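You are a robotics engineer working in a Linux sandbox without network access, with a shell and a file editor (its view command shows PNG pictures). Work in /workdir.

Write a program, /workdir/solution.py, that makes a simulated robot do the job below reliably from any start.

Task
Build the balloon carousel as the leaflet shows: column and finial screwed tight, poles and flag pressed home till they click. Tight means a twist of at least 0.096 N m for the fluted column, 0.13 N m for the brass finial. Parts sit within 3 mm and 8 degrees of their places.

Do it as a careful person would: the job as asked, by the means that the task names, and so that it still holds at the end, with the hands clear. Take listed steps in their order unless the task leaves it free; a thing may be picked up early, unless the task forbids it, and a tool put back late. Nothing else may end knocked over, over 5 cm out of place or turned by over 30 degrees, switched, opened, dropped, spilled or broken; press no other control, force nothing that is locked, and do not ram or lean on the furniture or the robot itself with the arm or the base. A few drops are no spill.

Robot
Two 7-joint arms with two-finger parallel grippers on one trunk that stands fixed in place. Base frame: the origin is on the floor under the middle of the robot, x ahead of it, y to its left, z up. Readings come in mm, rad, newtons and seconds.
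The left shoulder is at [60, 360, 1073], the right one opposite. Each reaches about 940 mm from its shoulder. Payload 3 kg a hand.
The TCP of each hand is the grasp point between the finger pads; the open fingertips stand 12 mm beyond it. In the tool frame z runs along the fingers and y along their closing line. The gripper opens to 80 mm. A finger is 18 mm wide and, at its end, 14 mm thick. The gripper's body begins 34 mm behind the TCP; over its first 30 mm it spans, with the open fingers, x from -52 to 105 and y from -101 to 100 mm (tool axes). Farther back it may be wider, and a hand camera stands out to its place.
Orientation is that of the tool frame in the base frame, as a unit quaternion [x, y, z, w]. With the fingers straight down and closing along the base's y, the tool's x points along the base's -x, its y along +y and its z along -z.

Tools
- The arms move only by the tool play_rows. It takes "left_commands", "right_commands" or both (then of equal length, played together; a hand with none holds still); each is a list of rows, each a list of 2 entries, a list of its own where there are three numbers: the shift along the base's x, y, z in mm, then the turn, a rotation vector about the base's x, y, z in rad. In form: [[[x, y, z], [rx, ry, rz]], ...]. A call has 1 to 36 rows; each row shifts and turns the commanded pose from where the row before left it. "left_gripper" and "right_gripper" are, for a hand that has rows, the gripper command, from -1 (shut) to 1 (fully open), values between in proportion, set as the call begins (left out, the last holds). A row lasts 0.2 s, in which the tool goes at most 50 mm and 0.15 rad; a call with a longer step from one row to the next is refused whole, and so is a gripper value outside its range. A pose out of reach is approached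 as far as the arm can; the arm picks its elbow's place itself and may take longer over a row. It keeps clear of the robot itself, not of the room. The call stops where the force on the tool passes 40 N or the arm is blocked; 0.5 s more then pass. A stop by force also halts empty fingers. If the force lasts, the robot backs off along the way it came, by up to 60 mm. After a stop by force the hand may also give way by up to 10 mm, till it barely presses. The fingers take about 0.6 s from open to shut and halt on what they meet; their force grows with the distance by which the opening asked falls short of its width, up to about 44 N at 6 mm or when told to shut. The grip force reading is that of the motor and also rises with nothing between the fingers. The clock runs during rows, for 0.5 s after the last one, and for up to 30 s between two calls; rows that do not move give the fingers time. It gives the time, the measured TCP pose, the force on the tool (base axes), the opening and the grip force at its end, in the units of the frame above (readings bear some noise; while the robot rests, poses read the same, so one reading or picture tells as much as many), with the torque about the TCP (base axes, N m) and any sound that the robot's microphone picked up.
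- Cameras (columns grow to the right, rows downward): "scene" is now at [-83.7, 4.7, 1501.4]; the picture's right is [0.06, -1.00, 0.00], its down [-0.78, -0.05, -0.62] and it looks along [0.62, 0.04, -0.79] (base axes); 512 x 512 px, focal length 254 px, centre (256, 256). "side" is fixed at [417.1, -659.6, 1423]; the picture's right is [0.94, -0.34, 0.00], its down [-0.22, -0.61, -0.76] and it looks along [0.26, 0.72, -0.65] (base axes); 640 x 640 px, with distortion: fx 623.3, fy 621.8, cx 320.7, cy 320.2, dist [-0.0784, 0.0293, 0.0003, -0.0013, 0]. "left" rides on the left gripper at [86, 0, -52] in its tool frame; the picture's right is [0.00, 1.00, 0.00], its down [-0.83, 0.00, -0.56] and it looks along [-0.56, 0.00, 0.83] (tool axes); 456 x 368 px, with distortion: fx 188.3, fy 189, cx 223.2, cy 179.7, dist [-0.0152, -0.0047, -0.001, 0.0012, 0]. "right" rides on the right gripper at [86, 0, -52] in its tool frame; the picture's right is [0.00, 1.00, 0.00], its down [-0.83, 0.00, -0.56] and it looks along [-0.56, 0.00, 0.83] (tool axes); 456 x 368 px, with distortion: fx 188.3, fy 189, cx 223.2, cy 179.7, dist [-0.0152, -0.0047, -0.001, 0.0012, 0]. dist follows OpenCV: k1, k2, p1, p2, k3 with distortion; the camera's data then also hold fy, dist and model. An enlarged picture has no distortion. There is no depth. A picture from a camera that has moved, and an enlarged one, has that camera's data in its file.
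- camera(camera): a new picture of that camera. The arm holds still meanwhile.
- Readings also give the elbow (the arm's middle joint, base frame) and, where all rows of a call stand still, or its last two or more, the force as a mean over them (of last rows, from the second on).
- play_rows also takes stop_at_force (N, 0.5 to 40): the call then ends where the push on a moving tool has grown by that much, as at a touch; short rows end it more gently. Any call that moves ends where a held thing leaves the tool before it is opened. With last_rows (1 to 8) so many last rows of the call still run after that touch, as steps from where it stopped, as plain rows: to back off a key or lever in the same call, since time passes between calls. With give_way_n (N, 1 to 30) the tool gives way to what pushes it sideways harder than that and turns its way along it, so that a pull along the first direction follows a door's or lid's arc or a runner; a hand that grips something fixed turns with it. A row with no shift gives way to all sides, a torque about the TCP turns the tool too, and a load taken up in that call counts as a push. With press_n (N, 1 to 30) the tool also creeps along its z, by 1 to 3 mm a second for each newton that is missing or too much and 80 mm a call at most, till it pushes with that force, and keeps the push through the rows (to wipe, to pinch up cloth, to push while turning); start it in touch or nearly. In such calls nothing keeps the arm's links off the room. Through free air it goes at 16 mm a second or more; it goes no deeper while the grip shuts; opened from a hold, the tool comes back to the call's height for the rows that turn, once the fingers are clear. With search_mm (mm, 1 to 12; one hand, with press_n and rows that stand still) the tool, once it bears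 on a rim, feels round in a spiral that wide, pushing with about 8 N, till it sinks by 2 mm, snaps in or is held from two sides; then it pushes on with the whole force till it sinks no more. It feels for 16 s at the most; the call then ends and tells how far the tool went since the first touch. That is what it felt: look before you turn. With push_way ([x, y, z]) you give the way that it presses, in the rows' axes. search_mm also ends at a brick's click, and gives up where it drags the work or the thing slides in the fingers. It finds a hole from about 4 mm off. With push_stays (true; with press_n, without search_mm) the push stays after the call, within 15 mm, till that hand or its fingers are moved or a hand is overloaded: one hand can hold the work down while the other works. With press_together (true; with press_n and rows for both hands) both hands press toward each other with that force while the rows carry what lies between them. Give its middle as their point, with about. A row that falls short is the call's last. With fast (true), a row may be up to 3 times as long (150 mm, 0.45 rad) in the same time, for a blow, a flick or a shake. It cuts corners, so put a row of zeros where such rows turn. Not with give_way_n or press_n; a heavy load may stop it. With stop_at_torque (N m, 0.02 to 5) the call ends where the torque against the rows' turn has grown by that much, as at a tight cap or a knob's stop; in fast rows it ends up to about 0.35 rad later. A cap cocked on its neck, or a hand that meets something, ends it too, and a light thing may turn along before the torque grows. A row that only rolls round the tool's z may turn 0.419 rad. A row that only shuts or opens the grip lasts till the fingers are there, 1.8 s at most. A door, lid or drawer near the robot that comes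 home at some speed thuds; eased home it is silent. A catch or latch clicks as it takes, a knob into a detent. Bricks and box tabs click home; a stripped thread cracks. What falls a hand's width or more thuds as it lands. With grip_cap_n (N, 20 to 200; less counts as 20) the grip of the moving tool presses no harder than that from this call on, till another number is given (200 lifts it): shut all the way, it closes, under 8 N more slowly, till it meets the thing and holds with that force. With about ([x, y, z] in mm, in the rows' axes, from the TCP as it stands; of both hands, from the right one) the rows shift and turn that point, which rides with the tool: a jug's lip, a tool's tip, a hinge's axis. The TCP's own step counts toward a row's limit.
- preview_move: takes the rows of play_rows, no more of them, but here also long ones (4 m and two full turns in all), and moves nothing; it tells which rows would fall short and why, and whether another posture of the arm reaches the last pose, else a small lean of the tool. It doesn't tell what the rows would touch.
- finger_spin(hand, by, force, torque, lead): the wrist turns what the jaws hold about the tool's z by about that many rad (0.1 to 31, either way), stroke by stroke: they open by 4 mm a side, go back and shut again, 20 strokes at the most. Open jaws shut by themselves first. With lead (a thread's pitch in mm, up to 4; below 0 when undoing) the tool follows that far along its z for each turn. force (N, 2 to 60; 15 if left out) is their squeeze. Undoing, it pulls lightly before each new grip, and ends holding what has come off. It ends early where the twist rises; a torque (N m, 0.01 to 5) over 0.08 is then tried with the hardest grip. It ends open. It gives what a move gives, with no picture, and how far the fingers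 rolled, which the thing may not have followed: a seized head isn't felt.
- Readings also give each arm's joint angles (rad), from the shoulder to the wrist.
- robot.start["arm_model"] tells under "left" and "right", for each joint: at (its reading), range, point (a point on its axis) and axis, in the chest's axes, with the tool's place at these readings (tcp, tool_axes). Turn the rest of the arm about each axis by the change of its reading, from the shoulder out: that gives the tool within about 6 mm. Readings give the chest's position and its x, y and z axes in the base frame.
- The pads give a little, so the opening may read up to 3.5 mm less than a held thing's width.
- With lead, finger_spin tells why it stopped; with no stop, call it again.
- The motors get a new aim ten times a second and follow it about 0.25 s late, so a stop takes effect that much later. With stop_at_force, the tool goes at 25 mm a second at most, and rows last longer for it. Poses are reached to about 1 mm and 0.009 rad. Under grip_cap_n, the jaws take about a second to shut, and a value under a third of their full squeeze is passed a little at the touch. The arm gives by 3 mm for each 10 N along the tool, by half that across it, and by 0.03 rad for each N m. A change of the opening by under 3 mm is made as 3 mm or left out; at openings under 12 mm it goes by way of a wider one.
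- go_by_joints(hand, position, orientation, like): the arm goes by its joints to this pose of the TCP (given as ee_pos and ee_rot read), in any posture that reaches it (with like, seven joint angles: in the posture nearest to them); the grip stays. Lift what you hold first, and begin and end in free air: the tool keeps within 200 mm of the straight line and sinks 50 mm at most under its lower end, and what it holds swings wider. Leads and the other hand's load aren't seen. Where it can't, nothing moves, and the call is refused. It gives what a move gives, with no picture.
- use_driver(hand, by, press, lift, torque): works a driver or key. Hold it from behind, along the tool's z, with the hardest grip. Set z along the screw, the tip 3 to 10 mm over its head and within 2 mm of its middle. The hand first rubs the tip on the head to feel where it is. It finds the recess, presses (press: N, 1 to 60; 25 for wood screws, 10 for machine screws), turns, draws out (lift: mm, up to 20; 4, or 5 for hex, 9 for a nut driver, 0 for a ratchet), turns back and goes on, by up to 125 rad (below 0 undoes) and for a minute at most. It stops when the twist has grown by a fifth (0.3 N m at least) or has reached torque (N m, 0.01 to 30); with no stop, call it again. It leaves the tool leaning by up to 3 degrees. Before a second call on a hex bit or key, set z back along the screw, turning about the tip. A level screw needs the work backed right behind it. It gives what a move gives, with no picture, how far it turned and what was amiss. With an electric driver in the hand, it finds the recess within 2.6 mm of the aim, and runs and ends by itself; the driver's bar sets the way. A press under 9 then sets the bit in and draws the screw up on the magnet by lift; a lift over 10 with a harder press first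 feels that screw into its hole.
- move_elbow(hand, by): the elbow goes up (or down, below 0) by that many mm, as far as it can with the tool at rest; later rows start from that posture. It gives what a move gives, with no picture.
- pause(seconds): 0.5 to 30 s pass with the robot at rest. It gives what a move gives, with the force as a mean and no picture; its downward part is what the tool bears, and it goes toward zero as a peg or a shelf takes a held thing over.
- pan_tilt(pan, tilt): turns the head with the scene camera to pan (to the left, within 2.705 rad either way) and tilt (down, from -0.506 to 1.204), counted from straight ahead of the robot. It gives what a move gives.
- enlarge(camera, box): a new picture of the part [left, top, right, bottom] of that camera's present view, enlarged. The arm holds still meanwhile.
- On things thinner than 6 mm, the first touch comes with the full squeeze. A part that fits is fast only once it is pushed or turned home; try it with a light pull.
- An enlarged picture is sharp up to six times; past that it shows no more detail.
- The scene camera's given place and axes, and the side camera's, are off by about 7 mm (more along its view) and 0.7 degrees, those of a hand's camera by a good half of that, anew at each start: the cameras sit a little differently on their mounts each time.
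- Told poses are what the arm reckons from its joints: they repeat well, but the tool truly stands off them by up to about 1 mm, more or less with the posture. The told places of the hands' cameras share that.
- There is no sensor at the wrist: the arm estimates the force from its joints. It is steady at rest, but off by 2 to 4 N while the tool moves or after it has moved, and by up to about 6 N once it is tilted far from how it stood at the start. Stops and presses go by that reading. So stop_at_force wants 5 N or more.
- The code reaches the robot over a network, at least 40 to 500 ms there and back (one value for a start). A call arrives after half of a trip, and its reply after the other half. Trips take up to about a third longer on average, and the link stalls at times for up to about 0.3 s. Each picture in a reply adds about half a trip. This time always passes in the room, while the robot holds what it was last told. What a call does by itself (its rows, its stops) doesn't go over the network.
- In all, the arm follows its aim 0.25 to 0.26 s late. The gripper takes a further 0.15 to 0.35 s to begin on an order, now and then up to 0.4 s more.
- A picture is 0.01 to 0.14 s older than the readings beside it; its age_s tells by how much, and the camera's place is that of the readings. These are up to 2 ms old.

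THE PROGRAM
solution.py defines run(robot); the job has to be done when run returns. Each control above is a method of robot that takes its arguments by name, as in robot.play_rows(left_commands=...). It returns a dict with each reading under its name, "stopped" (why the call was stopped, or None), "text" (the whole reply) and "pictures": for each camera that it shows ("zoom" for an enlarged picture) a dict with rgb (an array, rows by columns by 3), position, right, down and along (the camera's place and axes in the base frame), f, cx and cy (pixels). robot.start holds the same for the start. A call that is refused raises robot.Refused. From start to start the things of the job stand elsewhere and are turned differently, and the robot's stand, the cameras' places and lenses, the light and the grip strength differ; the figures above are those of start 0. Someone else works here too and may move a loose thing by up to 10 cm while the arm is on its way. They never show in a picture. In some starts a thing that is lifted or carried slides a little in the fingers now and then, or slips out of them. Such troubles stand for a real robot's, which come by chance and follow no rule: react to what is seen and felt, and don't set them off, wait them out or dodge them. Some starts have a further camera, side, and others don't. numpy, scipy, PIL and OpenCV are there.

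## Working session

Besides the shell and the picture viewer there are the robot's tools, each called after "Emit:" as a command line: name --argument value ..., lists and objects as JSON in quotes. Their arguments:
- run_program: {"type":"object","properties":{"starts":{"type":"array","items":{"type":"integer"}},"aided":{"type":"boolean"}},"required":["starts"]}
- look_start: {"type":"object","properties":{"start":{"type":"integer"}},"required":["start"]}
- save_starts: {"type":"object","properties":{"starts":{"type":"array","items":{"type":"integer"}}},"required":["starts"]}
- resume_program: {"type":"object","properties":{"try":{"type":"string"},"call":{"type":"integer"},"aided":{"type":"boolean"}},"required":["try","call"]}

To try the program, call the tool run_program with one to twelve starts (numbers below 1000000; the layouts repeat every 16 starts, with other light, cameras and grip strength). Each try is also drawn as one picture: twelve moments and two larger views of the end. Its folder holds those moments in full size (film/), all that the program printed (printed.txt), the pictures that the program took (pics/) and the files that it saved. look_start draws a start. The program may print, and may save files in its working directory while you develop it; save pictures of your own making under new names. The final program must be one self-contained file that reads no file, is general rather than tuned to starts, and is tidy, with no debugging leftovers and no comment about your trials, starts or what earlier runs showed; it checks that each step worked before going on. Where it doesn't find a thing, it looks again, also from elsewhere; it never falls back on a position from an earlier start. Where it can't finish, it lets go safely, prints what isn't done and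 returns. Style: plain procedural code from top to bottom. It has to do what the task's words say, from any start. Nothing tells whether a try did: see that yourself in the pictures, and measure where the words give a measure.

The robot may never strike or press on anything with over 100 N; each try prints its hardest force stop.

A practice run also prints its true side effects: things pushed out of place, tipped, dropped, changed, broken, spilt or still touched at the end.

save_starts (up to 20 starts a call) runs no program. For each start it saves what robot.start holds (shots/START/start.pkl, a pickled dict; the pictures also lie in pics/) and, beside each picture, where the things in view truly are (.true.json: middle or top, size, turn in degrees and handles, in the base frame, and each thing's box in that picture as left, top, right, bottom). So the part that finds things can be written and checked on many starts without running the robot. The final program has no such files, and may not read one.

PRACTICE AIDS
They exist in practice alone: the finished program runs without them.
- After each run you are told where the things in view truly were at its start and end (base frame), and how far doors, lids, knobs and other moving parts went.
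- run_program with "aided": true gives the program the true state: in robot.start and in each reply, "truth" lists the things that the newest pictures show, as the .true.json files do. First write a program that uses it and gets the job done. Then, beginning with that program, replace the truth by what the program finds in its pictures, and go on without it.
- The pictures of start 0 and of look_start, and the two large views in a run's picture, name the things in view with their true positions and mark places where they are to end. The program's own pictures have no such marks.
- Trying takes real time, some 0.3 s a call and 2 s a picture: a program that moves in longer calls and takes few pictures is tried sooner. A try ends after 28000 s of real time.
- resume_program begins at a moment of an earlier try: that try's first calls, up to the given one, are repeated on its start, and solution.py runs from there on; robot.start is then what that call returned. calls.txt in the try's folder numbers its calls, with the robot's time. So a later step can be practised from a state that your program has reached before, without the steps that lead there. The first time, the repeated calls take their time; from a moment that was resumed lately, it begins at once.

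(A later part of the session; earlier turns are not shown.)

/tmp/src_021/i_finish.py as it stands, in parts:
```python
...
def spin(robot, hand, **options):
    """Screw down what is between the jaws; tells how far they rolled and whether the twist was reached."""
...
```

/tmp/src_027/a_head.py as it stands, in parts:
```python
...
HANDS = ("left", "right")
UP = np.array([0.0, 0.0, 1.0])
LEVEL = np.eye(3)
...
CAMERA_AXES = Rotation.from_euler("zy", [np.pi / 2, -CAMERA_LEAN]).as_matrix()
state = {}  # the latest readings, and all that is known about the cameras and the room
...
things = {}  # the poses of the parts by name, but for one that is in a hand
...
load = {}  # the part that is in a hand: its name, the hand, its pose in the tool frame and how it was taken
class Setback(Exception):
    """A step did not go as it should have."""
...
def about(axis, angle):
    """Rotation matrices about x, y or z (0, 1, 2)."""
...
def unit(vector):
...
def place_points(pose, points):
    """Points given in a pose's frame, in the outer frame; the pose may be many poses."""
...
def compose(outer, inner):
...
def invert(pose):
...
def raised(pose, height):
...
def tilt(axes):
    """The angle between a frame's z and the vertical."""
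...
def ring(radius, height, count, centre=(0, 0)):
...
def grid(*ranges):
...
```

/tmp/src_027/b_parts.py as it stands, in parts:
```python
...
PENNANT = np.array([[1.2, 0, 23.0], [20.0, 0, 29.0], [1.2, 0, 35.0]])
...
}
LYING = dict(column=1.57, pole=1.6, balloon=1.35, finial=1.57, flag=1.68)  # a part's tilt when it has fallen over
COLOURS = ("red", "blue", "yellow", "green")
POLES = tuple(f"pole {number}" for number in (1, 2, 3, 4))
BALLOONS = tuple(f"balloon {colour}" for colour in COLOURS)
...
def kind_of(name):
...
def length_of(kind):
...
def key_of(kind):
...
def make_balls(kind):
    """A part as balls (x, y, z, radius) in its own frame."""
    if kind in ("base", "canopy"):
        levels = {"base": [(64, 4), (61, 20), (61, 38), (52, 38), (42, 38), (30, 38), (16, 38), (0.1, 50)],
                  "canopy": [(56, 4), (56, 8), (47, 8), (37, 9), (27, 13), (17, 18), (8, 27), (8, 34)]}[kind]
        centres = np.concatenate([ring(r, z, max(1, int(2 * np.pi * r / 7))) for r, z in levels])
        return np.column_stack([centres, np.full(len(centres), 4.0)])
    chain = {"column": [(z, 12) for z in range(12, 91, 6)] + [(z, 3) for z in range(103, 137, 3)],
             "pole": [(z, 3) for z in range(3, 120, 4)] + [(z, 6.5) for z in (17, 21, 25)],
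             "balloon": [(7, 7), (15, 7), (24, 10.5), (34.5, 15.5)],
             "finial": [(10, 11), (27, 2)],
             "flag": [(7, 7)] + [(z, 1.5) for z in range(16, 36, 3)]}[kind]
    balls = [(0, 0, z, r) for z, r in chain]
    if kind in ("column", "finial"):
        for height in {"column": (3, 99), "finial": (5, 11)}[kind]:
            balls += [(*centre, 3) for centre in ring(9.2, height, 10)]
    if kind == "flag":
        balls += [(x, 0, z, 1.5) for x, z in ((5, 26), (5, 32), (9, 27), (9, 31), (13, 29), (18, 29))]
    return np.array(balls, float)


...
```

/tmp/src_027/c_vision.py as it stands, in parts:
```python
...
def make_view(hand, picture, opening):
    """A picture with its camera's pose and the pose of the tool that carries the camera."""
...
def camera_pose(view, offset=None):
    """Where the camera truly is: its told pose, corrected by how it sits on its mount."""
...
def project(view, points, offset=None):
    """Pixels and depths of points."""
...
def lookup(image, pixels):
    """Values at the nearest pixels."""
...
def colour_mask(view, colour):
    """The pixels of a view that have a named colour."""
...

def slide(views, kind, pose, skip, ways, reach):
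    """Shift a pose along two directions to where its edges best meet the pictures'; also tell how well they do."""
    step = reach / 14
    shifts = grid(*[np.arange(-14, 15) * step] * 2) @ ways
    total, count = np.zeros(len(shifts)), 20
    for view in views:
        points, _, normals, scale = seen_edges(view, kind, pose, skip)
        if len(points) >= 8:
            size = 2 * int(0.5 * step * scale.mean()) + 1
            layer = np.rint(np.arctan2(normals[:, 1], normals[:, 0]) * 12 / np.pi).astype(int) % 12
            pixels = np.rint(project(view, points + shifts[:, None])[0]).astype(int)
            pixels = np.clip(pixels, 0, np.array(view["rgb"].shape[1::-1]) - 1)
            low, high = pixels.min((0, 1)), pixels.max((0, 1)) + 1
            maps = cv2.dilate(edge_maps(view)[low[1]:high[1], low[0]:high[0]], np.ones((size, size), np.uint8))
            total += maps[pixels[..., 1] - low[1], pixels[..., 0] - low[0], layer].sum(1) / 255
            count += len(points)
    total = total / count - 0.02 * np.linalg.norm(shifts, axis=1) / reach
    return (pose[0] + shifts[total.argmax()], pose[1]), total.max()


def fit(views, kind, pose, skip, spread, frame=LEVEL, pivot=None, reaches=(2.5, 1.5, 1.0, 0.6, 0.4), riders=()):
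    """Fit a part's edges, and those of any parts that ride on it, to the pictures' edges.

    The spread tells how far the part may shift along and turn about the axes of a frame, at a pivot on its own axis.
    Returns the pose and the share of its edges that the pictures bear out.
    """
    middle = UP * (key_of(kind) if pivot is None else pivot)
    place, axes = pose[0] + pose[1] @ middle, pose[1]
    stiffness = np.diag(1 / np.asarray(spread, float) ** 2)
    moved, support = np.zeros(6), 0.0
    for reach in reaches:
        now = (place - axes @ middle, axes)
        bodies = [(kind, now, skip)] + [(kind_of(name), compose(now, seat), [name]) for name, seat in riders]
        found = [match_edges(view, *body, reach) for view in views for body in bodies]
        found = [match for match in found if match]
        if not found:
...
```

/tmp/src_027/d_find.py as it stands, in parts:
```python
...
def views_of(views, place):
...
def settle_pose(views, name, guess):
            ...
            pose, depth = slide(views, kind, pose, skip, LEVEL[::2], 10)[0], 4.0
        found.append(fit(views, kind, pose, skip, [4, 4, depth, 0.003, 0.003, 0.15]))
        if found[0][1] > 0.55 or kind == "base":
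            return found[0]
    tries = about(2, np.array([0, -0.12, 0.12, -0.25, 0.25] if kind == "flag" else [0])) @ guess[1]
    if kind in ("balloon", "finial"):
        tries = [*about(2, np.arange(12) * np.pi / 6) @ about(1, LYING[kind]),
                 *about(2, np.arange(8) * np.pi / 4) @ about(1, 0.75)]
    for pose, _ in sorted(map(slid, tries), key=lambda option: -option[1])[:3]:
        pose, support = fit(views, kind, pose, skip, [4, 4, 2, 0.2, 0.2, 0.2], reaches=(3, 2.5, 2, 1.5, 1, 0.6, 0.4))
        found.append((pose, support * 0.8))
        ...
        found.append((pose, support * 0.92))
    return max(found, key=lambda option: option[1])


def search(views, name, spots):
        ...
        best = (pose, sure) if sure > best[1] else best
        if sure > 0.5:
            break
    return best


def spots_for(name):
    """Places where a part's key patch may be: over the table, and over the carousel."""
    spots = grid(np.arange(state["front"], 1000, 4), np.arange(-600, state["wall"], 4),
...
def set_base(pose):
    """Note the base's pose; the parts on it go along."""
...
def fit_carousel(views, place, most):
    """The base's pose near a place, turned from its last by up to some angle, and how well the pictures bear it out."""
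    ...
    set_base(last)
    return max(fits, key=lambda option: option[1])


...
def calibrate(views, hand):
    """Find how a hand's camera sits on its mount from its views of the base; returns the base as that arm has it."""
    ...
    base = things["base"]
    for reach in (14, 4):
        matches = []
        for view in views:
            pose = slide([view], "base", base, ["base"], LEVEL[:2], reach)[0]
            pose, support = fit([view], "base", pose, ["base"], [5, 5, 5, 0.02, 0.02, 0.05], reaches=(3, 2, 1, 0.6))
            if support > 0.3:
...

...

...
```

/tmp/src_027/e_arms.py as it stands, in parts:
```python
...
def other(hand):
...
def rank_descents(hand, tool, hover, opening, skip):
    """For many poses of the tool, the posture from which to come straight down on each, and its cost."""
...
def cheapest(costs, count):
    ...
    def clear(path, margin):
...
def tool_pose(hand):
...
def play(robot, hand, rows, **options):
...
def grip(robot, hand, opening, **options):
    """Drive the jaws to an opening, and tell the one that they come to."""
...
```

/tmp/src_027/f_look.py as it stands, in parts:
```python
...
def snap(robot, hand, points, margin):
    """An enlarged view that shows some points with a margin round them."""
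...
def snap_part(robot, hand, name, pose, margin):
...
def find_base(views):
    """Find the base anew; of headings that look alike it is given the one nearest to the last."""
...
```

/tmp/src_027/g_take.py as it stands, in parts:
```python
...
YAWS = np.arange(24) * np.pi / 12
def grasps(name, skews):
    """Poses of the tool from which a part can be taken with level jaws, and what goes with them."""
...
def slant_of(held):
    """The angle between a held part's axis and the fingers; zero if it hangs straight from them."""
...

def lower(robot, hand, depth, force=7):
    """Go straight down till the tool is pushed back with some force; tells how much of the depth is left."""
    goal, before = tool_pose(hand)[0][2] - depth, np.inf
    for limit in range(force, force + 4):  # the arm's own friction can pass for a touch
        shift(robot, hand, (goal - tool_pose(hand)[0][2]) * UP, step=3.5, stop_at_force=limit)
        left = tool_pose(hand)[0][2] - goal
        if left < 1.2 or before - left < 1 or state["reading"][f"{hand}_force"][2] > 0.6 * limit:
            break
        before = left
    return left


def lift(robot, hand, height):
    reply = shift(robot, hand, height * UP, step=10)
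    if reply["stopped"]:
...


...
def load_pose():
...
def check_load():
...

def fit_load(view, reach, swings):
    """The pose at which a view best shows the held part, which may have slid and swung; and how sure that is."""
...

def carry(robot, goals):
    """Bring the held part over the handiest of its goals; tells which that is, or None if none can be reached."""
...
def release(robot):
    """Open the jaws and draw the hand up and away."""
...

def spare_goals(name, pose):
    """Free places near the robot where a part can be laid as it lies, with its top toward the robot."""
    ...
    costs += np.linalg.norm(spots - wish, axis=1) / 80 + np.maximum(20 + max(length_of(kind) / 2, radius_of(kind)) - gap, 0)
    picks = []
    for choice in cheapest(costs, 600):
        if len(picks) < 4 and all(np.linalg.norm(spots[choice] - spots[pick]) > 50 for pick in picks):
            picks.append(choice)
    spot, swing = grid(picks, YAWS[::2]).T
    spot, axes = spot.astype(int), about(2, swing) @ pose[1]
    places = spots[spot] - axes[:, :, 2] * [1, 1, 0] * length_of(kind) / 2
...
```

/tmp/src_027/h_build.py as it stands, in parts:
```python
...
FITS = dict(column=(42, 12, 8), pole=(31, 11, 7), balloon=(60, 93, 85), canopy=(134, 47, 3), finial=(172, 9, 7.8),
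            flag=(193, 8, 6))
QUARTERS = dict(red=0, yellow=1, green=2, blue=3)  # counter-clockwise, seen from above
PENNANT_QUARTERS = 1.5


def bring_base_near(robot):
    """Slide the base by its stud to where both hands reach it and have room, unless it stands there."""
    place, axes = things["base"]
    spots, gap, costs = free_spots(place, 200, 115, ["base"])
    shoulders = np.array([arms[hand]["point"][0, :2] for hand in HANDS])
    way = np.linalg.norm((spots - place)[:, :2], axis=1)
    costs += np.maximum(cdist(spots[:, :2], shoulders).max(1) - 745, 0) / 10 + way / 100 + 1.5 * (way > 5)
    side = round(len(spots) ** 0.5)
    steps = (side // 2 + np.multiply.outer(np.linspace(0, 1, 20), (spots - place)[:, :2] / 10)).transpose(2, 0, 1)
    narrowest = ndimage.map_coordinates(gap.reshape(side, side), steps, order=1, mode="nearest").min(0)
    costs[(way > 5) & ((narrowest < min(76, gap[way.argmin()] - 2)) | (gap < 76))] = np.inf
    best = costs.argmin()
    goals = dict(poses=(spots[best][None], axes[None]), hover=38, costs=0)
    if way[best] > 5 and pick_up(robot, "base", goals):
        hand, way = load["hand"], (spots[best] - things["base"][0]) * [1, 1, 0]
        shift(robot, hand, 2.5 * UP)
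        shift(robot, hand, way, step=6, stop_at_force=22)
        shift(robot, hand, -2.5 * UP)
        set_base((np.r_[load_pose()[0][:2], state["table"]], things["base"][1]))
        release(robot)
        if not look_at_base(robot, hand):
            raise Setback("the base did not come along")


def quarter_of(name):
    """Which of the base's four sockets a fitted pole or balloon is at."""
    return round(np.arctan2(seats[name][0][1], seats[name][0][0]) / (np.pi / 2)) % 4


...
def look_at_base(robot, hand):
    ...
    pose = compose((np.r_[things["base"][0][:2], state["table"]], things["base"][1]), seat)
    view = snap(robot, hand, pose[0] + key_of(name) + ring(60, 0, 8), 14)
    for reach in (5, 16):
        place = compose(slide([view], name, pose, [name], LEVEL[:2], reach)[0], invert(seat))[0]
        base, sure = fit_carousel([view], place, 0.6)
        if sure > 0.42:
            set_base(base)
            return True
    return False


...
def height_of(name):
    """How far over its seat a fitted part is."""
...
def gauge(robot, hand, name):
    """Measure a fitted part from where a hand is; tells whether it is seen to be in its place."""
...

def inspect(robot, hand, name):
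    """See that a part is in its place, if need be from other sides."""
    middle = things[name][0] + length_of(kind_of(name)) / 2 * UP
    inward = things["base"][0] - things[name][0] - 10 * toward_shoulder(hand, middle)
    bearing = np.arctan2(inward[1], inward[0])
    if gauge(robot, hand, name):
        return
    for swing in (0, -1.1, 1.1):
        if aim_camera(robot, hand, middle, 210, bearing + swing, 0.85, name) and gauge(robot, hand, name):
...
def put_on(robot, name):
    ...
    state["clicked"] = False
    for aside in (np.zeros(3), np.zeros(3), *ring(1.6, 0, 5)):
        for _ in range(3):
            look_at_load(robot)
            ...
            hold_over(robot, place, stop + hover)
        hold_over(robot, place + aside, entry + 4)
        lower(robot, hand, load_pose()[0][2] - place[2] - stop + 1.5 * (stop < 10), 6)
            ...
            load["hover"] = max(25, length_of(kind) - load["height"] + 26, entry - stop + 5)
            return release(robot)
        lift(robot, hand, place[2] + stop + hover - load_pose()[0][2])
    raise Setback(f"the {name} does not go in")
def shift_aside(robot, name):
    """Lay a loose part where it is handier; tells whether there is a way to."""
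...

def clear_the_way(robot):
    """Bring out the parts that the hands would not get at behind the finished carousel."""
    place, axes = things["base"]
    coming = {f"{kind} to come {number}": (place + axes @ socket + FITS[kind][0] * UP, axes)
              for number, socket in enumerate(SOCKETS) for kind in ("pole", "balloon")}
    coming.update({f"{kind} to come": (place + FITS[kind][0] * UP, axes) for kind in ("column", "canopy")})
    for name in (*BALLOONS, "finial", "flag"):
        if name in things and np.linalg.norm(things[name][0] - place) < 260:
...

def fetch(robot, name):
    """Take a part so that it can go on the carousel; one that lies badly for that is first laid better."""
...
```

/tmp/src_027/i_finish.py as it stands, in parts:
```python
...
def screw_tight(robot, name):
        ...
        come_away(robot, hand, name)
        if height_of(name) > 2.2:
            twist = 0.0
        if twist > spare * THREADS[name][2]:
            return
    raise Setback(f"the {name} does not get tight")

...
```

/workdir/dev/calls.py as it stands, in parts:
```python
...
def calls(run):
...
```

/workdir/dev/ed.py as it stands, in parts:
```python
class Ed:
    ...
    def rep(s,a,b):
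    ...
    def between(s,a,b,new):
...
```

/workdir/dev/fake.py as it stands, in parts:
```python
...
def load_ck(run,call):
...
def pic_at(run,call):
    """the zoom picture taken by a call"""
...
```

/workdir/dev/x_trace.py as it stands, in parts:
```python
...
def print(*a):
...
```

View /tmp/v.png

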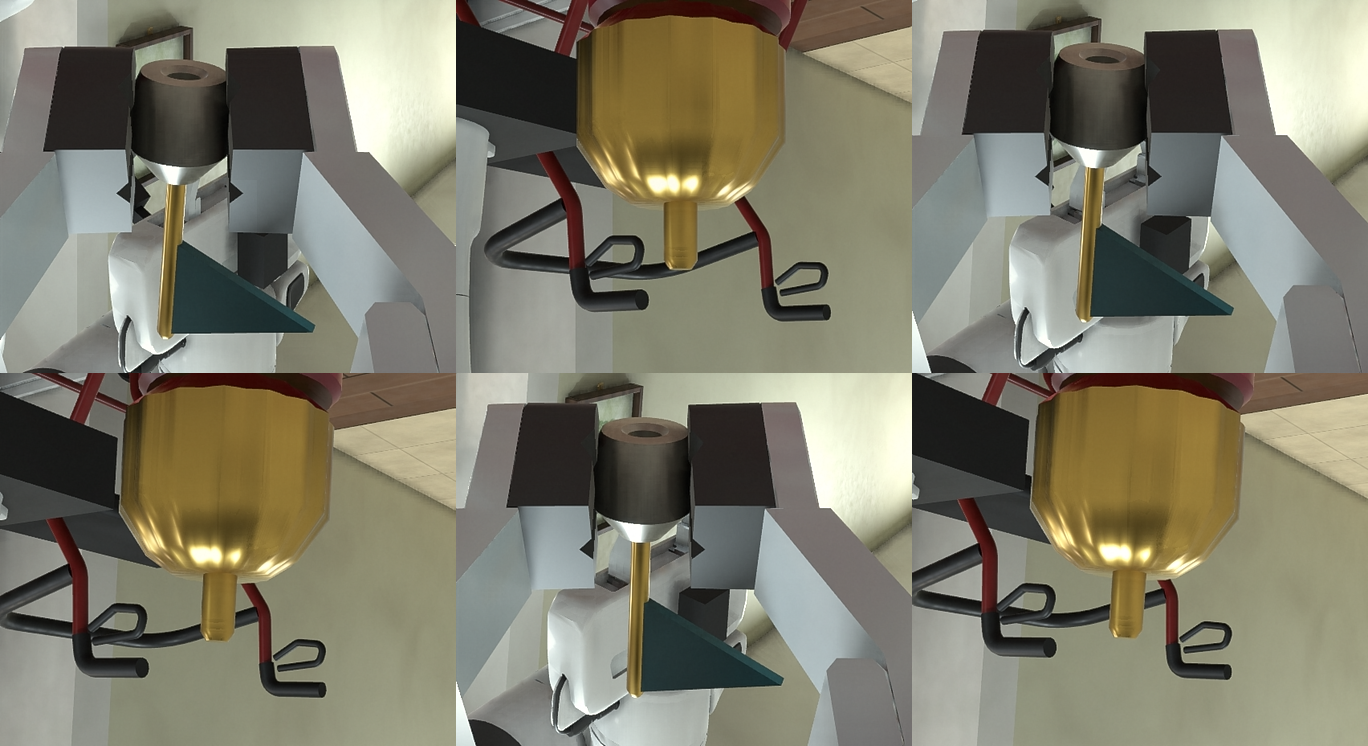

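```bash
cd /workdir && grep -v "^      [a-z]" runs/027_start62/trace.txt | grep -E "fit \[1\] column|gauge left column|gauge right column|tighten|run_down|look_at_base|inspect .* column" | head -60 | sed 's/^ *//; s/  */ /g' | cut -c1-170; grep -m1 levels runs/027_start62/trace.txt; python3 dev/calls.py 027_start62 100 170 column base | awk '!(/fluted|carousel/&&s[$0]++)' | grep -B1 -E "fluted|carousel" | cut -c1-140 | head -40; ls runs/027_start62/ck*
```

```text
110 69 look_at_base left -> False <[660. 57.8 719.7] h20 t0.0>
134 92 look_at_base left -> True <[659.9 57.7 721.2] h21 t0.0>
143 102 look_at_base left -> True <[659.8 57.9 721.2] h21 t0.0>
143 103 fit [1] column <[659.8 58. 768.9] h-114 t0.0> [1] [6] pivot=0 -> (<[659.6 57.9 770.5] h-114 t0.4>,0.82) 
143 103 gauge left column -> True 
143 103 inspect left column -> None <[ 0. 0. 49.3] h-135 t0.0>
147 106 look_at_base left -> True <[660.3 58.7 721.1] h20 t0.0>
147 107 fit [1] column <[660. 58.6 769. ] h-114 t0.0> [1] [6] pivot=0 -> (<[660. 58.7 770. ] h-114 t0.3>,0.80) 
147 107 gauge left column -> True 
147 108 fit [1] column <[659.7 59.3 770. ] h-114 t0.0> [1] [6] reaches=(1.50,1,0.60,0.40) -> (<[659.6 59.7 770.1] h-114 t0.0>,0.61) 
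239 120 run_down left column -> None 
246 126 tighten left column -> 0.33 
248 129 look_at_base left -> True <[661.3 59.7 721.2] h14 t0.0>
248 130 fit [1] column <[660.9 59.6 765.4] h-121 t0.0> [1] [6] pivot=0 -> (<[661.1 59.8 766.5] h-121 t0.4>,0.79) 
248 130 gauge left column -> True 
248 130 inspect left column -> None <[ 0. 0. 45.3] h-135 t0.0>
251 133 look_at_base left -> True <[661.3 59.7 721.5] h14 t0.0>
251 134 fit [1] column <[661.1 59.7 765.3] h-121 t0.0> [1] [6] pivot=0 -> (<[661.1 59.9 767. ] h-121 t0.5>,0.81) 
251 134 gauge left column -> True 
251 135 fit [1] column <[661.2 60.9 767. ] h-121 t0.0> [1] [6] reaches=(1.50,1,0.60,0.40) -> (<[661.2 61.1 766.9] h-121 t0.0>,0.72) 
276 147 run_down left column -> None 
283 153 tighten left column -> 0.16 
285 156 look_at_base left -> True <[662.9 61.7 721.3] h11 t0.0>
285 157 fit [1] column <[662.8 61.7 765.8] h-124 t0.0> [1] [6] pivot=0 -> (<[663. 61.8 766.4] h-124 t0.3>,0.74) 
285 157 gauge left column -> True 
285 157 inspect left column -> None <[ 0. 0. 45.1] h-135 t0.0>
290 160 look_at_base left -> False <[662.9 61.7 721.3] h11 t0.0>
290 160 gauge left column -> False 
290 161 look_at_base left -> False <[662.9 61.7 721.3] h11 t0.0>
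290 161 gauge left column -> False 
292 163 look_at_base left -> True <[662. 61.2 722.4] h11 t0.0>
292 164 fit [1] column <[662.1 61.3 764.5] h-124 t0.0> [1] [6] pivot=0 -> (<[662. 61.4 764.8] h-124 t0.4>,0.83) 
292 164 gauge left column -> True 
292 164 inspect left column -> None <[ 0. 0. 42.4] h-135 t0.0>
294 166 fit [1] column <[661.7 60.9 764.8] h-124 t0.0> [1] [6] reaches=(1.50,1,0.60,0.40) -> (<[661.3 60.9 764.9] h-124 t0.1>,0.73) 
319 179 run_down left column -> None 
322 182 tighten left column -> 0.36 
325 185 look_at_base left -> True <[662. 61. 721.2] h10 t0.0>
325 186 fit [1] column <[662.1 61.1 765.6] h-125 t0.0> [1] [6] pivot=0 -> (<[662.2 61.2 766.5] h-125 t0.3>,0.79) 
325 186 gauge left column -> True 
325 186 inspect left column -> None <[ 0. 0. 45.3] h-135 t0.0>
327 189 look_at_base left -> True <[662. 61. 721.2] h10 t0.0>
327 190 fit [1] column <[662. 61. 765.9] h-125 t0.0> [1] [6] pivot=0 -> (<[661.8 60.9 766.6] h-125 t0.4>,0.82) 
327 190 gauge left column -> True 
327 191 fit [1] column <[661. 61.6 766.6] h-125 t0.0> [1] [6] reaches=(1.50,1,0.60,0.40) -> (<[660.9 61.5 766.7] h-125 t0.1>,0.76) 
352 203 run_down left column -> None 
367 215 tighten left column -> 0.15 
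369 218 look_at_base left -> False <[662. 61. 721.2] h10 t0.0>
369 218 gauge left column -> False 
371 220 look_at_base left -> True <[661.4 61.4 721.8] h9 t0.0>
371 221 fit [1] column <[661.6 61.6 764.3] h-126 t0.0> [1] [6] pivot=0 -> (<[661.5 61.7 764.9] h-126 t0.4>,0.83) 
371 221 gauge left column -> True 
371 221 inspect left column -> None <[ 0. 0. 43.] h-135 t0.0>
396 238 look_at_base right -> True <[661.5 61.2 718.6] h9 t0.0>
409 248 look_at_base right -> True <[661.6 61.3 718.6] h9 t0.0>
433 266 look_at_base left -> True <[662. 61.7 723.6] h9 t0.0>
441 275 look_at_base left -> True <[662. 61.6 723.7] h9 t0.0>
448 284 look_at_base left -> True <[662.2 61.6 723.7] h9 t0.0>
454 290 look_at_base left -> True <[662.1 61.7 723.6] h9 t0.0>
461 299 look_at_base left -> True <[662.1 61.8 723.5] h9 t0.0>
      levels [721.0, 718.4] wall 544 offs [array([-3. ,  0.4,  6.5,  1.9, -3.2,  0.1]), array([ 1.1, -4. , -3.7,  3.6, -2.1,  2.4])]
100 play_ l 1x [0. 0. 0.] [0. 0. 0.] {'left_gripper': -0.54} -> [661.4, 57.8, 883.6] F [-0.4, -0.1, 1.5] Tz 0.0 op 18.3 
         carousel base [660.0, 59.0, 747.0] -24.0 0
         fluted column [660.0, 59.0, 835.0] -79.0 0
--
113 finge l  {'by': 13, 'force': 20, 'torque': 0.1, 'lead': 1.25} -> [659.7, 57.2, 875.1] F [0.1, 0.1, 0.9] Tz -0.01 op 35.6 
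         fluted column [660.0, 59.0, 833.0] -99.0 0
--
117 finge l  {'by': 13, 'force': 20, 'torque': 0.1, 'lead': 1.25} -> [659.4, 57.7, 872.5] F [1.0, 1.3, 0.6] Tz -0.04 op 35.6 the twist at th
         fluted column [660.0, 59.0, 832.0] -75.0 0
--
122 play_ l 2x [0. 0. 0.] [ 0.    0.   -0.16] {} -> [660.1, 61.5, 872.8] F [0.3, 1.7, 0.0] Tz 0.02 op 22.3 
         carousel base [661.0, 61.0, 747.0] -27.0 0
         fluted column [661.0, 60.0, 832.0] -82.0 0
123 play_ l 1x [0. 0. 0.] [0. 0. 0.] {'left_gripper': -0.18} -> [659.1, 60.1, 873.2] F [0.4, -0.2, 1.1] Tz -0.11 op 32.2 
         carousel base [661.0, 60.0, 747.0] -27.0 0
--
125 play_ l 2x [0. 0. 0.] [ 0.    0.   -0.16] {} -> [659.9, 60.0, 872.8] F [1.4, 0.3, 0.1] Tz 0.17 op 22.3 
         carousel base [661.0, 59.0, 747.0] -31.0 0
         fluted column [661.0, 59.0, 832.0] -86.0 0
--
145 finge l  {'by': 13, 'force': 20, 'torque': 0.1, 'lead': 1.25} -> [660.6, 60.8, 873.2] F [0.9, 1.0, 0.0] Tz -0.07 op 36.6 the twist at th
         carousel base [661.0, 60.0, 747.0] -31.0 0
         fluted column [661.0, 60.0, 832.0] -79.0 0
--
149 play_ l 2x [0. 0. 0.] [ 0.    0.   -0.16] {} -> [661.9, 61.2, 873.0] F [0.7, 3.6, 0.4] Tz 0.01 op 22.3 
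         carousel base [662.0, 61.0, 747.0] -33.0 0
         fluted column [662.0, 61.0, 832.0] -85.0 0
--
152 play_ l 2x [0. 0. 0.] [ 0.    0.   -0.16] {} -> [661.8, 60.9, 873.1] F [-0.5, 1.0, 1.7] Tz 0.15 op 22.3 
         carousel base [662.0, 61.0, 747.0] -34.0 0
         fluted column [662.0, 61.0, 832.0] -89.0 0
runs/027_start62/ck_0051_column.pkl
runs/027_start62/ck_0065_putcolumn.pkl
runs/027_start62/ck_0069_setback.pkl
runs/027_start62/ck_0086_column.pkl
runs/027_start62/ck_0086_putcolumn.pkl
runs/027_start62/ck_0221_pole1.pkl
runs/027_start62/ck_0234_putpole1.pkl
runs/027_start62/ck_0249_pole2.pkl
runs/027_start62/ck_0262_putpole2.pkl
runs/027_start62/ck_0317_pole3.pkl
runs/027_start62/ck_0332_putpole3.pkl
runs/027_start62/ck_0349_pole4.pkl
runs/027_start62/ck_0361_putpole4.pkl
runs/027_start62/ck_0378_balloonred.pkl
runs/027_start62/ck_0393_putballoonred.pkl
runs/027_start62/ck_0416_balloonblue.pkl
runs/027_start62/ck_0427_putballoonblue.pkl
runs/027_start62/ck_0447_balloonyellow.pkl
runs/027_start62/ck_0461_putballoonyellow.pkl
runs/027_start62/ck_0472_balloongreen.pkl
runs/027_start62/ck_0486_putballoongreen.pkl
runs/027_start62/ck_0503_canopy.pkl
runs/027_start62/ck_0512_putcanopy.pkl
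runs/027_start62/ck_0533_finial.pkl
runs/027_start62/ck_0541_putfinial.pkl
runs/027_start62/ck_0600_flag.pkl
runs/027_start62/ck_0617_putflag.pkl
runs/027_start62/ck_0688_end.pkl
```

```bash
cd /workdir && cat > /tmp/a2.py <<'EOF'
exec(open('/workdir/dev/fake.py').read())
from calls import calls
def view_at(run,c):
    h=c['args']['camera']; return make_view(h,pic_at(run,c['n']),c['out'][h+'_opening'])
for s in sys.argv[1:]:
    run=f'027_start{s}'
    n0=int(sorted(glob.glob(f'/workdir/runs/{run}/ck_*'))[0].split('ck_')[1][:4])
    load_ck(run,n0)
    C=[c for c in calls(run) if 'out' in c and c['name']=='enlarge' and c['n']<=n0 and c['stack'][-1]=='take_stock']
    V=[view_at(run,c) for c in C]
    T=[t for c in C for t in c['out']['truth'] if t['name']=='carousel base'][0]
    print(s,'true',T['centre'],T['yaw'],'levels',state['levels'],[o.round(3) for o in state['offset'].values()])
    for n in list(things): things.pop(n)
    base=(np.r_[T['centre'][:2],720.],about(2,np.radians(T['yaw']+45))); things['base']=base
    for h in HANDS:
        for v in views_of([v for v in V if v['hand']==h],base[0]+42*UP):
            pose=slide([v],'base',base,['base'],LEVEL[:2],6)[0]
            pose,sup=fit([v],'base',pose,['base'],[8,8,8,.02,.02,.05],reaches=(3,2,1,.6,.4))
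            eye,ax=camera_pose(v); d=(pose[0]-base[0])@ax
            print('  ',h,'dist',np.linalg.norm(eye-base[0]-42*UP).round(),'lean',np.arccos(unit(eye-base[0]-42*UP)[2]).round(2),'f',round(v['f']),'d cam',d.round(1),'sup',round(sup,2),'tilt',np.degrees(tilt(pose[1])).round(1))
EOF
python3 /tmp/a2.py 62 64
```

```text
Traceback (most recent call last):
  File "/tmp/a2.py", line 10, in <module>
    V=[view_at(run,c) for c in C]
       ~~~~~~~^^^^^^^
  File "/tmp/a2.py", line 4, in view_at
    h=c['args']['camera']; return make_view(h,pic_at(run,c['n']),c['out'][h+'_opening'])
                                                                 ~~~~~~~~^^^^^^^^^^^^^^
KeyError: 'right_opening'
```

```bash
cd /workdir && cat >> dev/fake.py <<'EOF'
from calls import calls
def view_at(run,n):
    """the view taken by a call, with the opening of that time"""
    C=[c for c in calls(run) if 'out' in c and c['n']<=n]; h=C[-1]['args']['camera']
    op=[c['out'][h+'_opening'] for c in C if h+'_opening' in c['out']]
    return make_view(h,pic_at(run,n),op[-1] if op else 80.)
EOF
sed -i '/^def view_at/,+1d; s/view_at(run,c)/view_at(run,c["n"])/' /tmp/a2.py; python3 /tmp/a2.py 62 64
```

```text
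62 true [660.0, 58.0, 747.0] -24.0 levels {'left': np.float64(721.0079260866218), 'right': np.float64(718.4336640790755)} [array([-3.02,  0.36,  6.53,  0.  , -0.  ,  0.  ]), array([ 1.12, -4.01, -3.67,  0.  , -0.  ,  0.  ])]
   left dist 406.0 lean 0.46 f 605 d cam [ 0.6  2.  -2.7] sup 0.87 tilt 0.4
   left dist 387.0 lean 0.34 f 602 d cam [-0.1  2.4 -3.8] sup 0.89 tilt 0.4
   left dist 220.0 lean 0.6 f 629 d cam [-0.5  1.8 -3.5] sup 0.89 tilt 0.1
   left dist 221.0 lean 0.66 f 633 d cam [ 0.1  2.2 -3.3] sup 0.9 tilt 0.0
   left dist 225.0 lean 0.53 f 624 d cam [ 0.4  1.5 -3.5] sup 0.88 tilt 0.2
   left dist 228.0 lean 0.5 f 620 d cam [ 0.5  1.1 -4.2] sup 0.9 tilt 0.1
   left dist 226.0 lean 0.34 f 620 d cam [ 0.3  0.8 -4.6] sup 0.84 tilt 0.3
   right dist 427.0 lean 0.52 f 604 d cam [-0.5 -1.   0.3] sup 0.86 tilt 0.2
   right dist 232.0 lean 0.64 f 626 d cam [-0.6 -1.2  0.9] sup 0.86 tilt 0.1
   right dist 230.0 lean 0.68 f 633 d cam [-0.2 -1.4  1.3] sup 0.89 tilt 0.2
   right dist 232.0 lean 0.53 f 620 d cam [ 0.4 -1.   1.3] sup 0.86 tilt 0.2
   right dist 235.0 lean 0.51 f 620 d cam [ 0.5 -0.2  1.6] sup 0.85 tilt 0.2
   right dist 232.0 lean 0.15 f 611 d cam [0.3 0.3 1.5] sup 0.81 tilt 0.3
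64 true [713.0, -12.0, 747.0] -6.0 levels {'left': np.float64(720.130908408509), 'right': np.float64(718.9817150365827)} [array([-0.58,  3.68, -0.72,  0.01,  0.  ,  0.  ]), array([-2.63,  2.87, -1.96,  0.  ,  0.  ,  0.  ])]
   left dist 414.0 lean 0.45 f 602 d cam [-0.2  0.8 -0.2] sup 0.82 tilt 0.3
   left dist 414.0 lean 0.45 f 606 d cam [-0.5  0.4 -0.6] sup 0.93 tilt 0.2
   left dist 235.0 lean 0.6 f 632 d cam [-0.5  0.1  0. ] sup 0.86 tilt 0.1
   left dist 237.0 lean 0.66 f 632 d cam [-0.4  0.5 -0. ] sup 0.89 tilt 0.1
   left dist 236.0 lean 0.51 f 624 d cam [0.7 0.2 0.2] sup 0.88 tilt 0.2
   left dist 235.0 lean 0.45 f 620 d cam [ 0.3  0.  -0.3] sup 0.9 tilt 0.2
   left dist 235.0 lean 0.08 f 614 d cam [-0.  -0.7 -0.1] sup 0.86 tilt 0.4
   right dist 522.0 lean 0.77 f 605 d cam [ 0.6 -1.5  0.5] sup 0.81 tilt 0.1
   right dist 425.0 lean 0.5 f 604 d cam [ 0.6 -1.2 -0.1] sup 0.82 tilt 0.1
   right dist 425.0 lean 0.5 f 607 d cam [ 0.4 -1.5 -0.7] sup 0.88 tilt 0.2
   right dist 238.0 lean 0.62 f 629 d cam [-0.4 -1.5  0.3] sup 0.84 tilt 0.1
   right dist 238.0 lean 0.66 f 633 d cam [ 0.9 -1.3  0.2] sup 0.87 tilt 0.1
   right dist 235.0 lean 0.49 f 620 d cam [ 1.  -0.2  1.3] sup 0.87 tilt 0.2
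   right dist 234.0 lean 0.44 f 620 d cam [0.2 0.7 1.5] sup 0.84 tilt 0.2
   right dist 235.0 lean 0.09 f 611 d cam [-0.6  0.6  0.8] sup 0.87 tilt 0.3
```

```bash
cd /workdir && grep calibrate runs/027_start62/trace.txt; cat > /tmp/a3.py <<'EOF'
exec(open('/workdir/dev/fake.py').read())
for s in sys.argv[1:]:
    run=f'027_start{s}'
    n0=int(sorted(glob.glob(f'/workdir/runs/{run}/ck_*'))[0].split('ck_')[1][:4])
    load_ck(run,n0)
    C=[c for c in calls(run) if 'out' in c and c['name']=='enlarge' and c['n']<=n0 and c['stack'][-1]=='take_stock']
    V=[view_at(run,c['n']) for c in C]
    T=[t for c in C for t in c['out']['truth'] if t['name']=='carousel base'][0]
    print(s,'true',T['centre'],T['yaw'],'levels',state['levels'],[o.round(3) for o in state['offset'].values()])
    b=things['base']; things.clear(); things['base']=b
    for h in HANDS:
        state['offset'][h]=np.zeros(6)
        for k in range(3):
            r=calibrate(V,h); print(h,r[0],state['offset'][h]*[1,1,1,1e3,1e3,1e3])
EOF
python3 /tmp/a3.py 62
```

```text
    57   51  calibrate [26] left  -> <[660.6  57.9 721. ] h20 t0.0> 
    57   51  calibrate [26] right  -> <[659.5  57.7 718.4] h21 t0.0> 
62 true [660.0, 58.0, 747.0] -24.0 levels {'left': np.float64(721.0079260866218), 'right': np.float64(718.4336640790755)} [array([-3.02,  0.36,  6.53,  0.  , -0.  ,  0.  ]), array([ 1.12, -4.01, -3.67,  0.  , -0.  ,  0.  ])]
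left [660.47  57.89 721.73] [-2.51 -0.36  8.84  1.66 -5.59 -0.38]
left [660.47  57.89 721.73] [-2.51 -0.35  8.83  1.66 -5.6  -0.38]
left [660.47  57.89 721.73] [-2.51 -0.35  8.83  1.66 -5.6  -0.38]
right [659.47  57.73 718.43] [ 1.12 -4.01 -3.67  3.58 -2.07  2.44]
right [659.47  57.73 718.43] [ 1.12 -4.01 -3.67  3.58 -2.07  2.44]
right [659.47  57.73 718.43] [ 1.12 -4.01 -3.67  3.58 -2.07  2.44]
```

```bash
cd /workdir && cat > /tmp/a3.py <<'EOF'
exec(open('/workdir/dev/fake.py').read())
_fit=fit
for s in sys.argv[1:]:
    run=f'027_start{s}'
    n0=int(sorted(glob.glob(f'/workdir/runs/{run}/ck_*'))[0].split('ck_')[1][:4])
    load_ck(run,n0)
    C=[c for c in calls(run) if 'out' in c and c['name']=='enlarge' and c['n']<=n0 and c['stack'][-1]=='take_stock']
    V=[view_at(run,c['n']) for c in C][:26]
    T=[t for c in C for t in c['out']['truth'] if t['name']=='carousel base'][0]
    print(s,'true',T['centre'],T['yaw'],'levels',state['levels'],[o.round(3) for o in state['offset'].values()])
    things.clear(); state['table']=0.; state['boards']=state['boards']*0
    for h in HANDS: state['offset'][h]=np.zeros(6)
    fit=_fit
    find_base(V[:16]); state['table']=things['base'][0][2]; print('first',things['base'][0])
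    def fit(v,k,p,*a,**kw):
        r=_fit(v,k,p,*a,**kw); print('      ',p[0],r[0][0],round(r[1],2),np.degrees(tilt(r[0][1])).round(1)); return r
    for h in HANDS[:1]:
        r=calibrate(V[16:]+V[:16],h); print(h,r[0],state['offset'][h]*[1,1,1,1e3,1e3,1e3])
EOF
python3 /tmp/a3.py 62
```

```text
62 true [660.0, 58.0, 747.0] -24.0 levels {'left': np.float64(721.0079260866218), 'right': np.float64(718.4336640790755)} [array([-3.02,  0.36,  6.53,  0.  , -0.  ,  0.  ]), array([ 1.12, -4.01, -3.67,  0.  , -0.  ,  0.  ])]
first [666.63  60.58 710.45]
       [655.63  58.58 710.45] [655.04  57.17 714.55] 0.29 0.4
       [659.63  62.58 710.45] [659.33  62.85 712.98] 0.26 0.4
       [664.63  58.58 710.45] [664.22  59.06 712.57] 0.28 0.6
       [662.63  54.58 710.45] [663.16  54.63 715.31] 0.31 0.2
       [661.63  53.58 710.45] [661.27  54.25 711.44] 0.32 0.2
       [660.63  59.58 710.45] [659.17  59.68 715.96] 0.44 0.4
       [659.63  61.58 710.45] [659.12  61.86 714.82] 0.49 0.1
       [660.03  58.   717.21] [657.91  55.9  726.8 ] 0.43 0.4
       [661.46  58.57 717.21] [657.7   59.83 726.41] 0.48 0.5
       [661.46  58.57 717.21] [661.51  59.75 724.48] 0.41 0.4
       [660.89  57.42 717.21] [661.94  58.04 724.79] 0.42 0.2
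       [660.89  57.14 717.21] [661.    56.69 725.94] 0.48 0.4
       [660.89  56.57 717.21] [659.08  59.17 729.95] 0.86 0.9
       [660.89  57.71 717.21] [658.15  58.43 730.7 ] 0.89 0.8
left [660.58  57.92 721.01] [-3.02  0.36  6.53  1.88 -3.2   0.06]
```

```bash
cd /workdir && cat > /tmp/e1.py <<'EOF'
import sys; sys.path.insert(0,'/workdir/dev')
from ed import Ed
with Ed('src/b_parts.py') as e:
    e.rep('''LYING = dict(''','''# what shows how a round part is turned about its axis: a colour, points that have it, and the way that they face
TELLTALES = dict(canopy=("brass", np.concatenate([ring(5.4, 12, 8, at) for at in SOCKETS]), 2),
                 flag=("teal", np.array([(x, 0, 29 + z * (20 - x) / 4) for x in range(3, 19, 2) for z in (-1, 0, 1)]), 1))
LYING = dict(''')
with Ed('src/c_vision.py') as e:
    e.rep('''def fit(views,''','''def spin(views, kind, pose):
    """Turn a part about its own axis to where the pictures show its telltale colour, if they show it at all."""
    colour, points, face = TELLTALES[kind]
    angles = np.linspace(-1, 1, 181) * (np.pi / 4 if kind == "canopy" else np.pi)
    poses, score = (pose[0], pose[1] @ about(2, angles)), -0.03 * np.abs(angles)
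    for view in views:
        share = lookup(colour_mask(view, colour), project(view, place_points(poses, points))[0]).mean(-1)
        if share.max() > 0.4:
            score += (share - 0.3) * (0.15 + np.abs(poses[1][..., face] @ unit(camera_pose(view)[0] - pose[0])))
    return pose[0], poses[1][score.argmax()]


def fit(views,''')
    e.rep('''    middle = UP * (key_of(kind) if pivot is None else pivot)
''','''    if kind in TELLTALES:
        pose = spin(views, kind, pose)
    middle = UP * (key_of(kind) if pivot is None else pivot)
''')
with Ed('src/d_find.py') as e:
    e.rep('''    for reach in (14, 4):
''','''    for reach in (16, 6, 3):
''')
    e.rep('''            pose = slide([view], "base", base, ["base"], LEVEL[:2], reach)[0]
''','''            pose = max((slide([view], "base", raised(base, height), ["base"], LEVEL[:2], reach)
                        for height in np.linspace(-reach, reach, 7)), key=surety)[0]
''')
    e.rep('''    return max(found, key=lambda option: option[1])''','''    return max(found, key=surety)''')
    e.rep('''    return max(fits, key=lambda option: option[1])''','''    return max(fits, key=surety)''')
    e.rep('''sorted(map(slid, tries), key=lambda option: -option[1])[:3]''','''sorted(map(slid, tries), key=surety)[-3:]''')
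with Ed('src/c_vision.py') as e:
    e.rep('''def slide(views,''','''def surety(finding):
    """A finding is a pose and how sure it is."""
    return finding[1]


def slide(views,''')
with Ed('src/g_take.py') as e:
    e.between('def lower(','def lift(','''def lower(robot, hand, depth, force=7):
    """Go straight down, ever slower, till the tool is pushed back; tells how much of the depth is left."""
    goal, before, left = tool_pose(hand)[0][2] - depth, np.inf, depth
    for limit in range(force, force + 4):  # the arm's own friction can pass for a touch
        steps = np.linspace(3.5, 1.2, int(np.clip(left / 2.35 + 1, 1, 36)))
        play(robot, hand, [[-step * UP, np.zeros(3)] for step in steps * left / steps.sum()], stop_at_force=limit)
        left = tool_pose(hand)[0][2] - goal
        if left < 1.2 or before - left < 1 or state["reading"][f"{hand}_force"][2] > 0.6 * limit:
            break
        before = left
    return left


''')
    e.between('def fit_load(','def carry(','''def fit_load(view, swung):
    """The pose at which a view best shows the held part, which may have slid or swung; and how sure that is."""
    name, kind, frame = load["name"], kind_of(load["name"]), view["tool"][1]
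    reach, swings = (25, np.arange(-4, 5) * 0.08) if swung else (10, [0])
    if abs(slant_of(load["pose"])) < 0.03 and not swung:
        give = [0.006, 0.002] if length_of(kind) > 100 else [0.03, 0.03]
        ways, spread = frame.T[1:] * [[0.15], [1]], [0.25, 0.5, 4, *give, 0.05]
    else:
        ways, spread = (frame @ CAMERA_AXES).T[:2] * [[0.3], [0.6]], [2, 0.5, 2, 0.03, 0.1, 0.03]
    poses = [compose(view["tool"], compose((np.zeros(3), about(1, swing)), load["pose"])) for swing in swings]
    poses = sorted((slide([view], kind, pose, [name], ways, reach) for pose in poses), key=surety)
    return max((fit([view], kind, pose, [name], spread, frame, load["height"], (3, 2.5, 2, 1.5, 1, 0.6, 0.4))
                for pose, _ in poses[-3:]), key=surety)


def look_at_load(robot):
    """Measure how the part sits in the fingers."""
    for margin, enough in ((10, 0.48), (25, 0.33)):
        check_load()
        view = snap_part(robot, load["hand"], load["name"], load_pose(), margin)
        pose, sure = fit_load(view, False)
        if sure < 0.58:
            pose, sure = max((pose, sure + 0.08), fit_load(view, True), key=surety)
        if sure > enough:
            load["pose"] = compose(invert(view["tool"]), pose)
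            return
        grip(robot, load["hand"], 0)
    check_load()
    raise Setback(f"the {load['name']} does not sit well in the fingers")


''')
    e.rep('''def spare_goals(''','''def far_apart(spots, costs, count, distance):
    """The cheapest few spots that lie some way from each other."""
    picks = []
    for choice in cheapest(costs, 600):
        if len(picks) < count and all(np.linalg.norm(spots[choice] - spots[pick]) > distance for pick in picks):
            picks.append(choice)
    return picks


def spare_goals(''')
    e.between('''    picks = []
    for choice in cheapest(costs, 600):
        if len(picks) < 4''','''    spot, axes = spot.astype''','''    spot, swing = grid(far_apart(spots, costs, 4, 50), YAWS[::2]).T
''')
with Ed('src/h_build.py') as e:
    e.rep('''PENNANT_QUARTERS = 1.5

''','''PENNANT_QUARTERS = 1.5
LOW_PARTS = (*BALLOONS, "canopy", "finial", "flag")
NUDGES = ((0, 0), (0, 0), (1.7, 0), (-1.7, 0), (0, 1.5), (0, -1.5), (3.2, 0), (-3.2, 0))  # along and across the view


def out_of_reach(names, place, finished):
    """Which of some parts the hands would not get at if the base, or the finished carousel, stood at a place."""
    known, axes, blocked = dict(things), things["base"][1], []
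    for name in ("column", *POLES):
        things.pop(name, None)
    things["base"] = (place, axes)
    for kind in ("column", "pole", "balloon", "canopy") if finished else ():
        for number, seat in enumerate(SOCKETS if kind in ("pole", "balloon") else np.zeros((1, 3))):
            things[f"{kind} to come {number}"] = (place + axes @ seat + FITS[kind][0] * UP, axes)
    for name in names:
        if name in things and np.linalg.norm(things[name][0] - place) < 260:
            ways = grasps(name, (0,))
            if not any(np.isfinite(rank_descents(hand, ways["tool"], ways["hover"], ways["opening"], [other(hand)])[1])
                       .sum() > 1 for hand in HANDS):
                blocked.append(name)
    things.clear()
    things.update(known)
    return blocked


def hindrance(place):
    """What it costs that the carousel, at a place, would be in the way of taking the other parts."""
    blocked = out_of_reach(LOW_PARTS, place, True)
    return 1.5 * len(blocked) + 10 * len(out_of_reach(blocked, place, False))

''')
    e.rep('''    best = costs.argmin()
''','''    best = min(far_apart(spots, costs, 8, 35), key=lambda pick: costs[pick] + hindrance(spots[pick]))
''')
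    e.between('def clear_the_way(','def fetch(','''def clear_the_way(robot):
    """Bring out the parts that the hands would not get at behind the finished carousel."""
    for name in out_of_reach(LOW_PARTS, things["base"][0], True):
        shift_aside(robot, name)


''')
    e.rep('''        if sure > 0.42:
            set_base(base)
            return True
    return False
''','''        if sure > 0.5:
            break
    base, sure = max(found, key=surety)
    if sure > 0.33:
        set_base(base)
    return sure > 0.33
''')
    e.rep('''        base, sure = fit_carousel([view], place, 0.6)
        if sure > 0.5:
''','''        found.append(fit_carousel([view], place, 0.6))
        if surety(found[-1]) > 0.5:
''')
    e.rep('''    view = snap(robot, hand, pose[0] + key_of(name) + ring(60, 0, 8), 14)
''','''    view, found = snap(robot, hand, pose[0] + key_of(name) + ring(60, 0, 8), 14), []
''')
    e.rep('''    for aside in (np.zeros(3), np.zeros(3), *ring(1.6, 0, 5)):
''','''    across = tool_pose(hand)[1][:, 1] * [1, 1, 0]
    for nudge in np.array(NUDGES) @ [np.cross(UP, across), across]:
''')
    e.rep('''place + aside, entry + 4)''','''place + nudge, entry + 4)''')
    e.rep('''            return release(robot)
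''','''            if kind == "flag":
                load["opening"] = 2 * PENNANT[1, 0] + 10
            return release(robot)
''')
    e.rep('''def inspect(robot, hand, name):
    """See that a part is in its place, if need be from other sides."""
''','''def inspect(robot, hand, name, from_here=True):
    """See that a part is in its place, from where the hand is or else from other sides."""
''')
    e.rep('''    if gauge(robot, hand, name):
        return
    for swing''','''    if from_here and gauge(robot, hand, name):
        return
    for swing''')
with Ed('src/i_finish.py') as e:
    e.rep('''        if height_of(name) > 2.2:
            twist = 0.0
''','''        if height_of(name) > 2.2:
            inspect(robot, hand, name, from_here=False)
        if height_of(name) > 2.2:
            twist = 0.0
''')
EOF
python3 /tmp/e1.py && python3 /tmp/a3.py 62 | tail -9; for s in 60 61 63 64 65 66 67; do python3 /tmp/a3.py $s | grep -v "^  "; done
```

```text
       [660.47  57.46 721.68] [660.63  57.42 722.18] 0.89 0.4
       [660.47  57.89 721.73] [660.63  57.82 721.58] 0.89 0.2
       [660.68  57.89 721.73] [660.64  57.79 721.72] 0.91 0.1
       [660.26  58.1  721.73] [660.36  57.9  721.52] 0.88 0.2
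       [660.47  57.89 721.73] [660.55  57.89 721.86] 0.9 0.1
       [660.47  57.89 722.73] [660.49  57.71 722.22] 0.84 0.3
       [660.68  57.89 720.73] [660.79  58.1  721.32] 0.87 0.5
       [660.26  57.46 722.73] [660.61  57.42 722.27] 0.89 0.4
left [660.47  57.88 721.74] [-2.51 -0.35  8.83  1.67 -5.59 -0.38]
60 true [774.0, 94.0, 747.0] 61.0 levels {'left': np.float64(721.0008225021936), 'right': np.float64(719.2447133275565)} [array([ 0.25,  0.31,  2.85, -0.  ,  0.  ,  0.01]), array([ 4.3 , -0.11, -4.88, -0.  , -0.  , -0.  ])]
first [774.93  90.76 715.78]
left [773.64  94.53 721.  ] [ 0.25  0.31  2.86 -2.88  3.8   4.71]
61 true [711.0, 89.0, 747.0] 54.0 levels {'left': np.float64(719.8350799843978), 'right': np.float64(717.0551077770317)} [array([-2.58, -1.2 ,  4.54,  0.  , -0.01,  0.  ]), array([ -4.3 ,  -0.64, -10.47,   0.01,   0.01,  -0.01])]
first [709.54  94.77 724.17]
left [709.7   89.14 719.93] [-2.59 -1.15  4.47  2.72 -7.55  4.12]
63 true [737.0, 60.0, 747.0] -91.0 levels {'left': np.float64(720.7350569269358), 'right': np.float64(720.0634720420143)} [array([ 0.82,  4.74,  1.07,  0.01, -0.  ,  0.01]), array([-3.7 ,  2.36,  3.59,  0.  ,  0.01,  0.  ])]
first [735.55  60.9  721.86]
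left [736.84  59.89 720.74] [ 0.82  4.74  1.07  4.63 -3.17  6.53]
64 true [713.0, -12.0, 747.0] -6.0 levels {'left': np.float64(720.130908408509), 'right': np.float64(718.9817150365827)} [array([-0.58,  3.68, -0.72,  0.01,  0.  ,  0.  ]), array([-2.63,  2.87, -1.96,  0.  ,  0.  ,  0.  ])]
first [711.16  -9.53 715.28]
left [713.46 -12.24 720.13] [-0.59  3.68 -0.72  7.5   2.21  3.59]
65 true [808.0, 82.0, 747.0] -2.0 levels {'left': np.float64(719.9796658489989), 'right': np.float64(719.4166106946627)} [array([-3.18, -0.43, -3.2 ,  0.  , -0.  ,  0.  ]), array([-0.85, -0.7 , -0.28, -0.01, -0.01,  0.01])]
first [809.72  87.87 717.57]
left [807.18  82.78 719.98] [-3.18 -0.43 -3.2   0.72 -3.67  3.45]
66 true [678.0, 9.0, 747.0] 118.0 levels {'left': np.float64(718.4746675250286), 'right': np.float64(719.7137297253283)} [array([ 1.35,  1.68, -6.72,  0.01, -0.01,  0.01]), array([-0.03,  6.79,  3.77, -0.  ,  0.01, -0.  ])]
first [684.09  11.46 713.68]
left [679.59  10.26 718.48] [ 1.36  1.67 -6.72  5.49 -7.14  5.2 ]
67 true [750.0, 111.0, 747.0] 179.0 levels {'left': np.float64(720.620742262586), 'right': np.float64(719.5556365287099)} [array([-2.97,  0.82, -0.36, -0.  ,  0.01, -0.  ]), array([ 1.36, -1.23, -8.01,  0.  , -0.  ,  0.  ])]
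first [757.18 111.16 713.  ]
left [750.01 110.29 720.62] [-2.97  0.82 -0.36 -2.99  7.04 -1.89]
```

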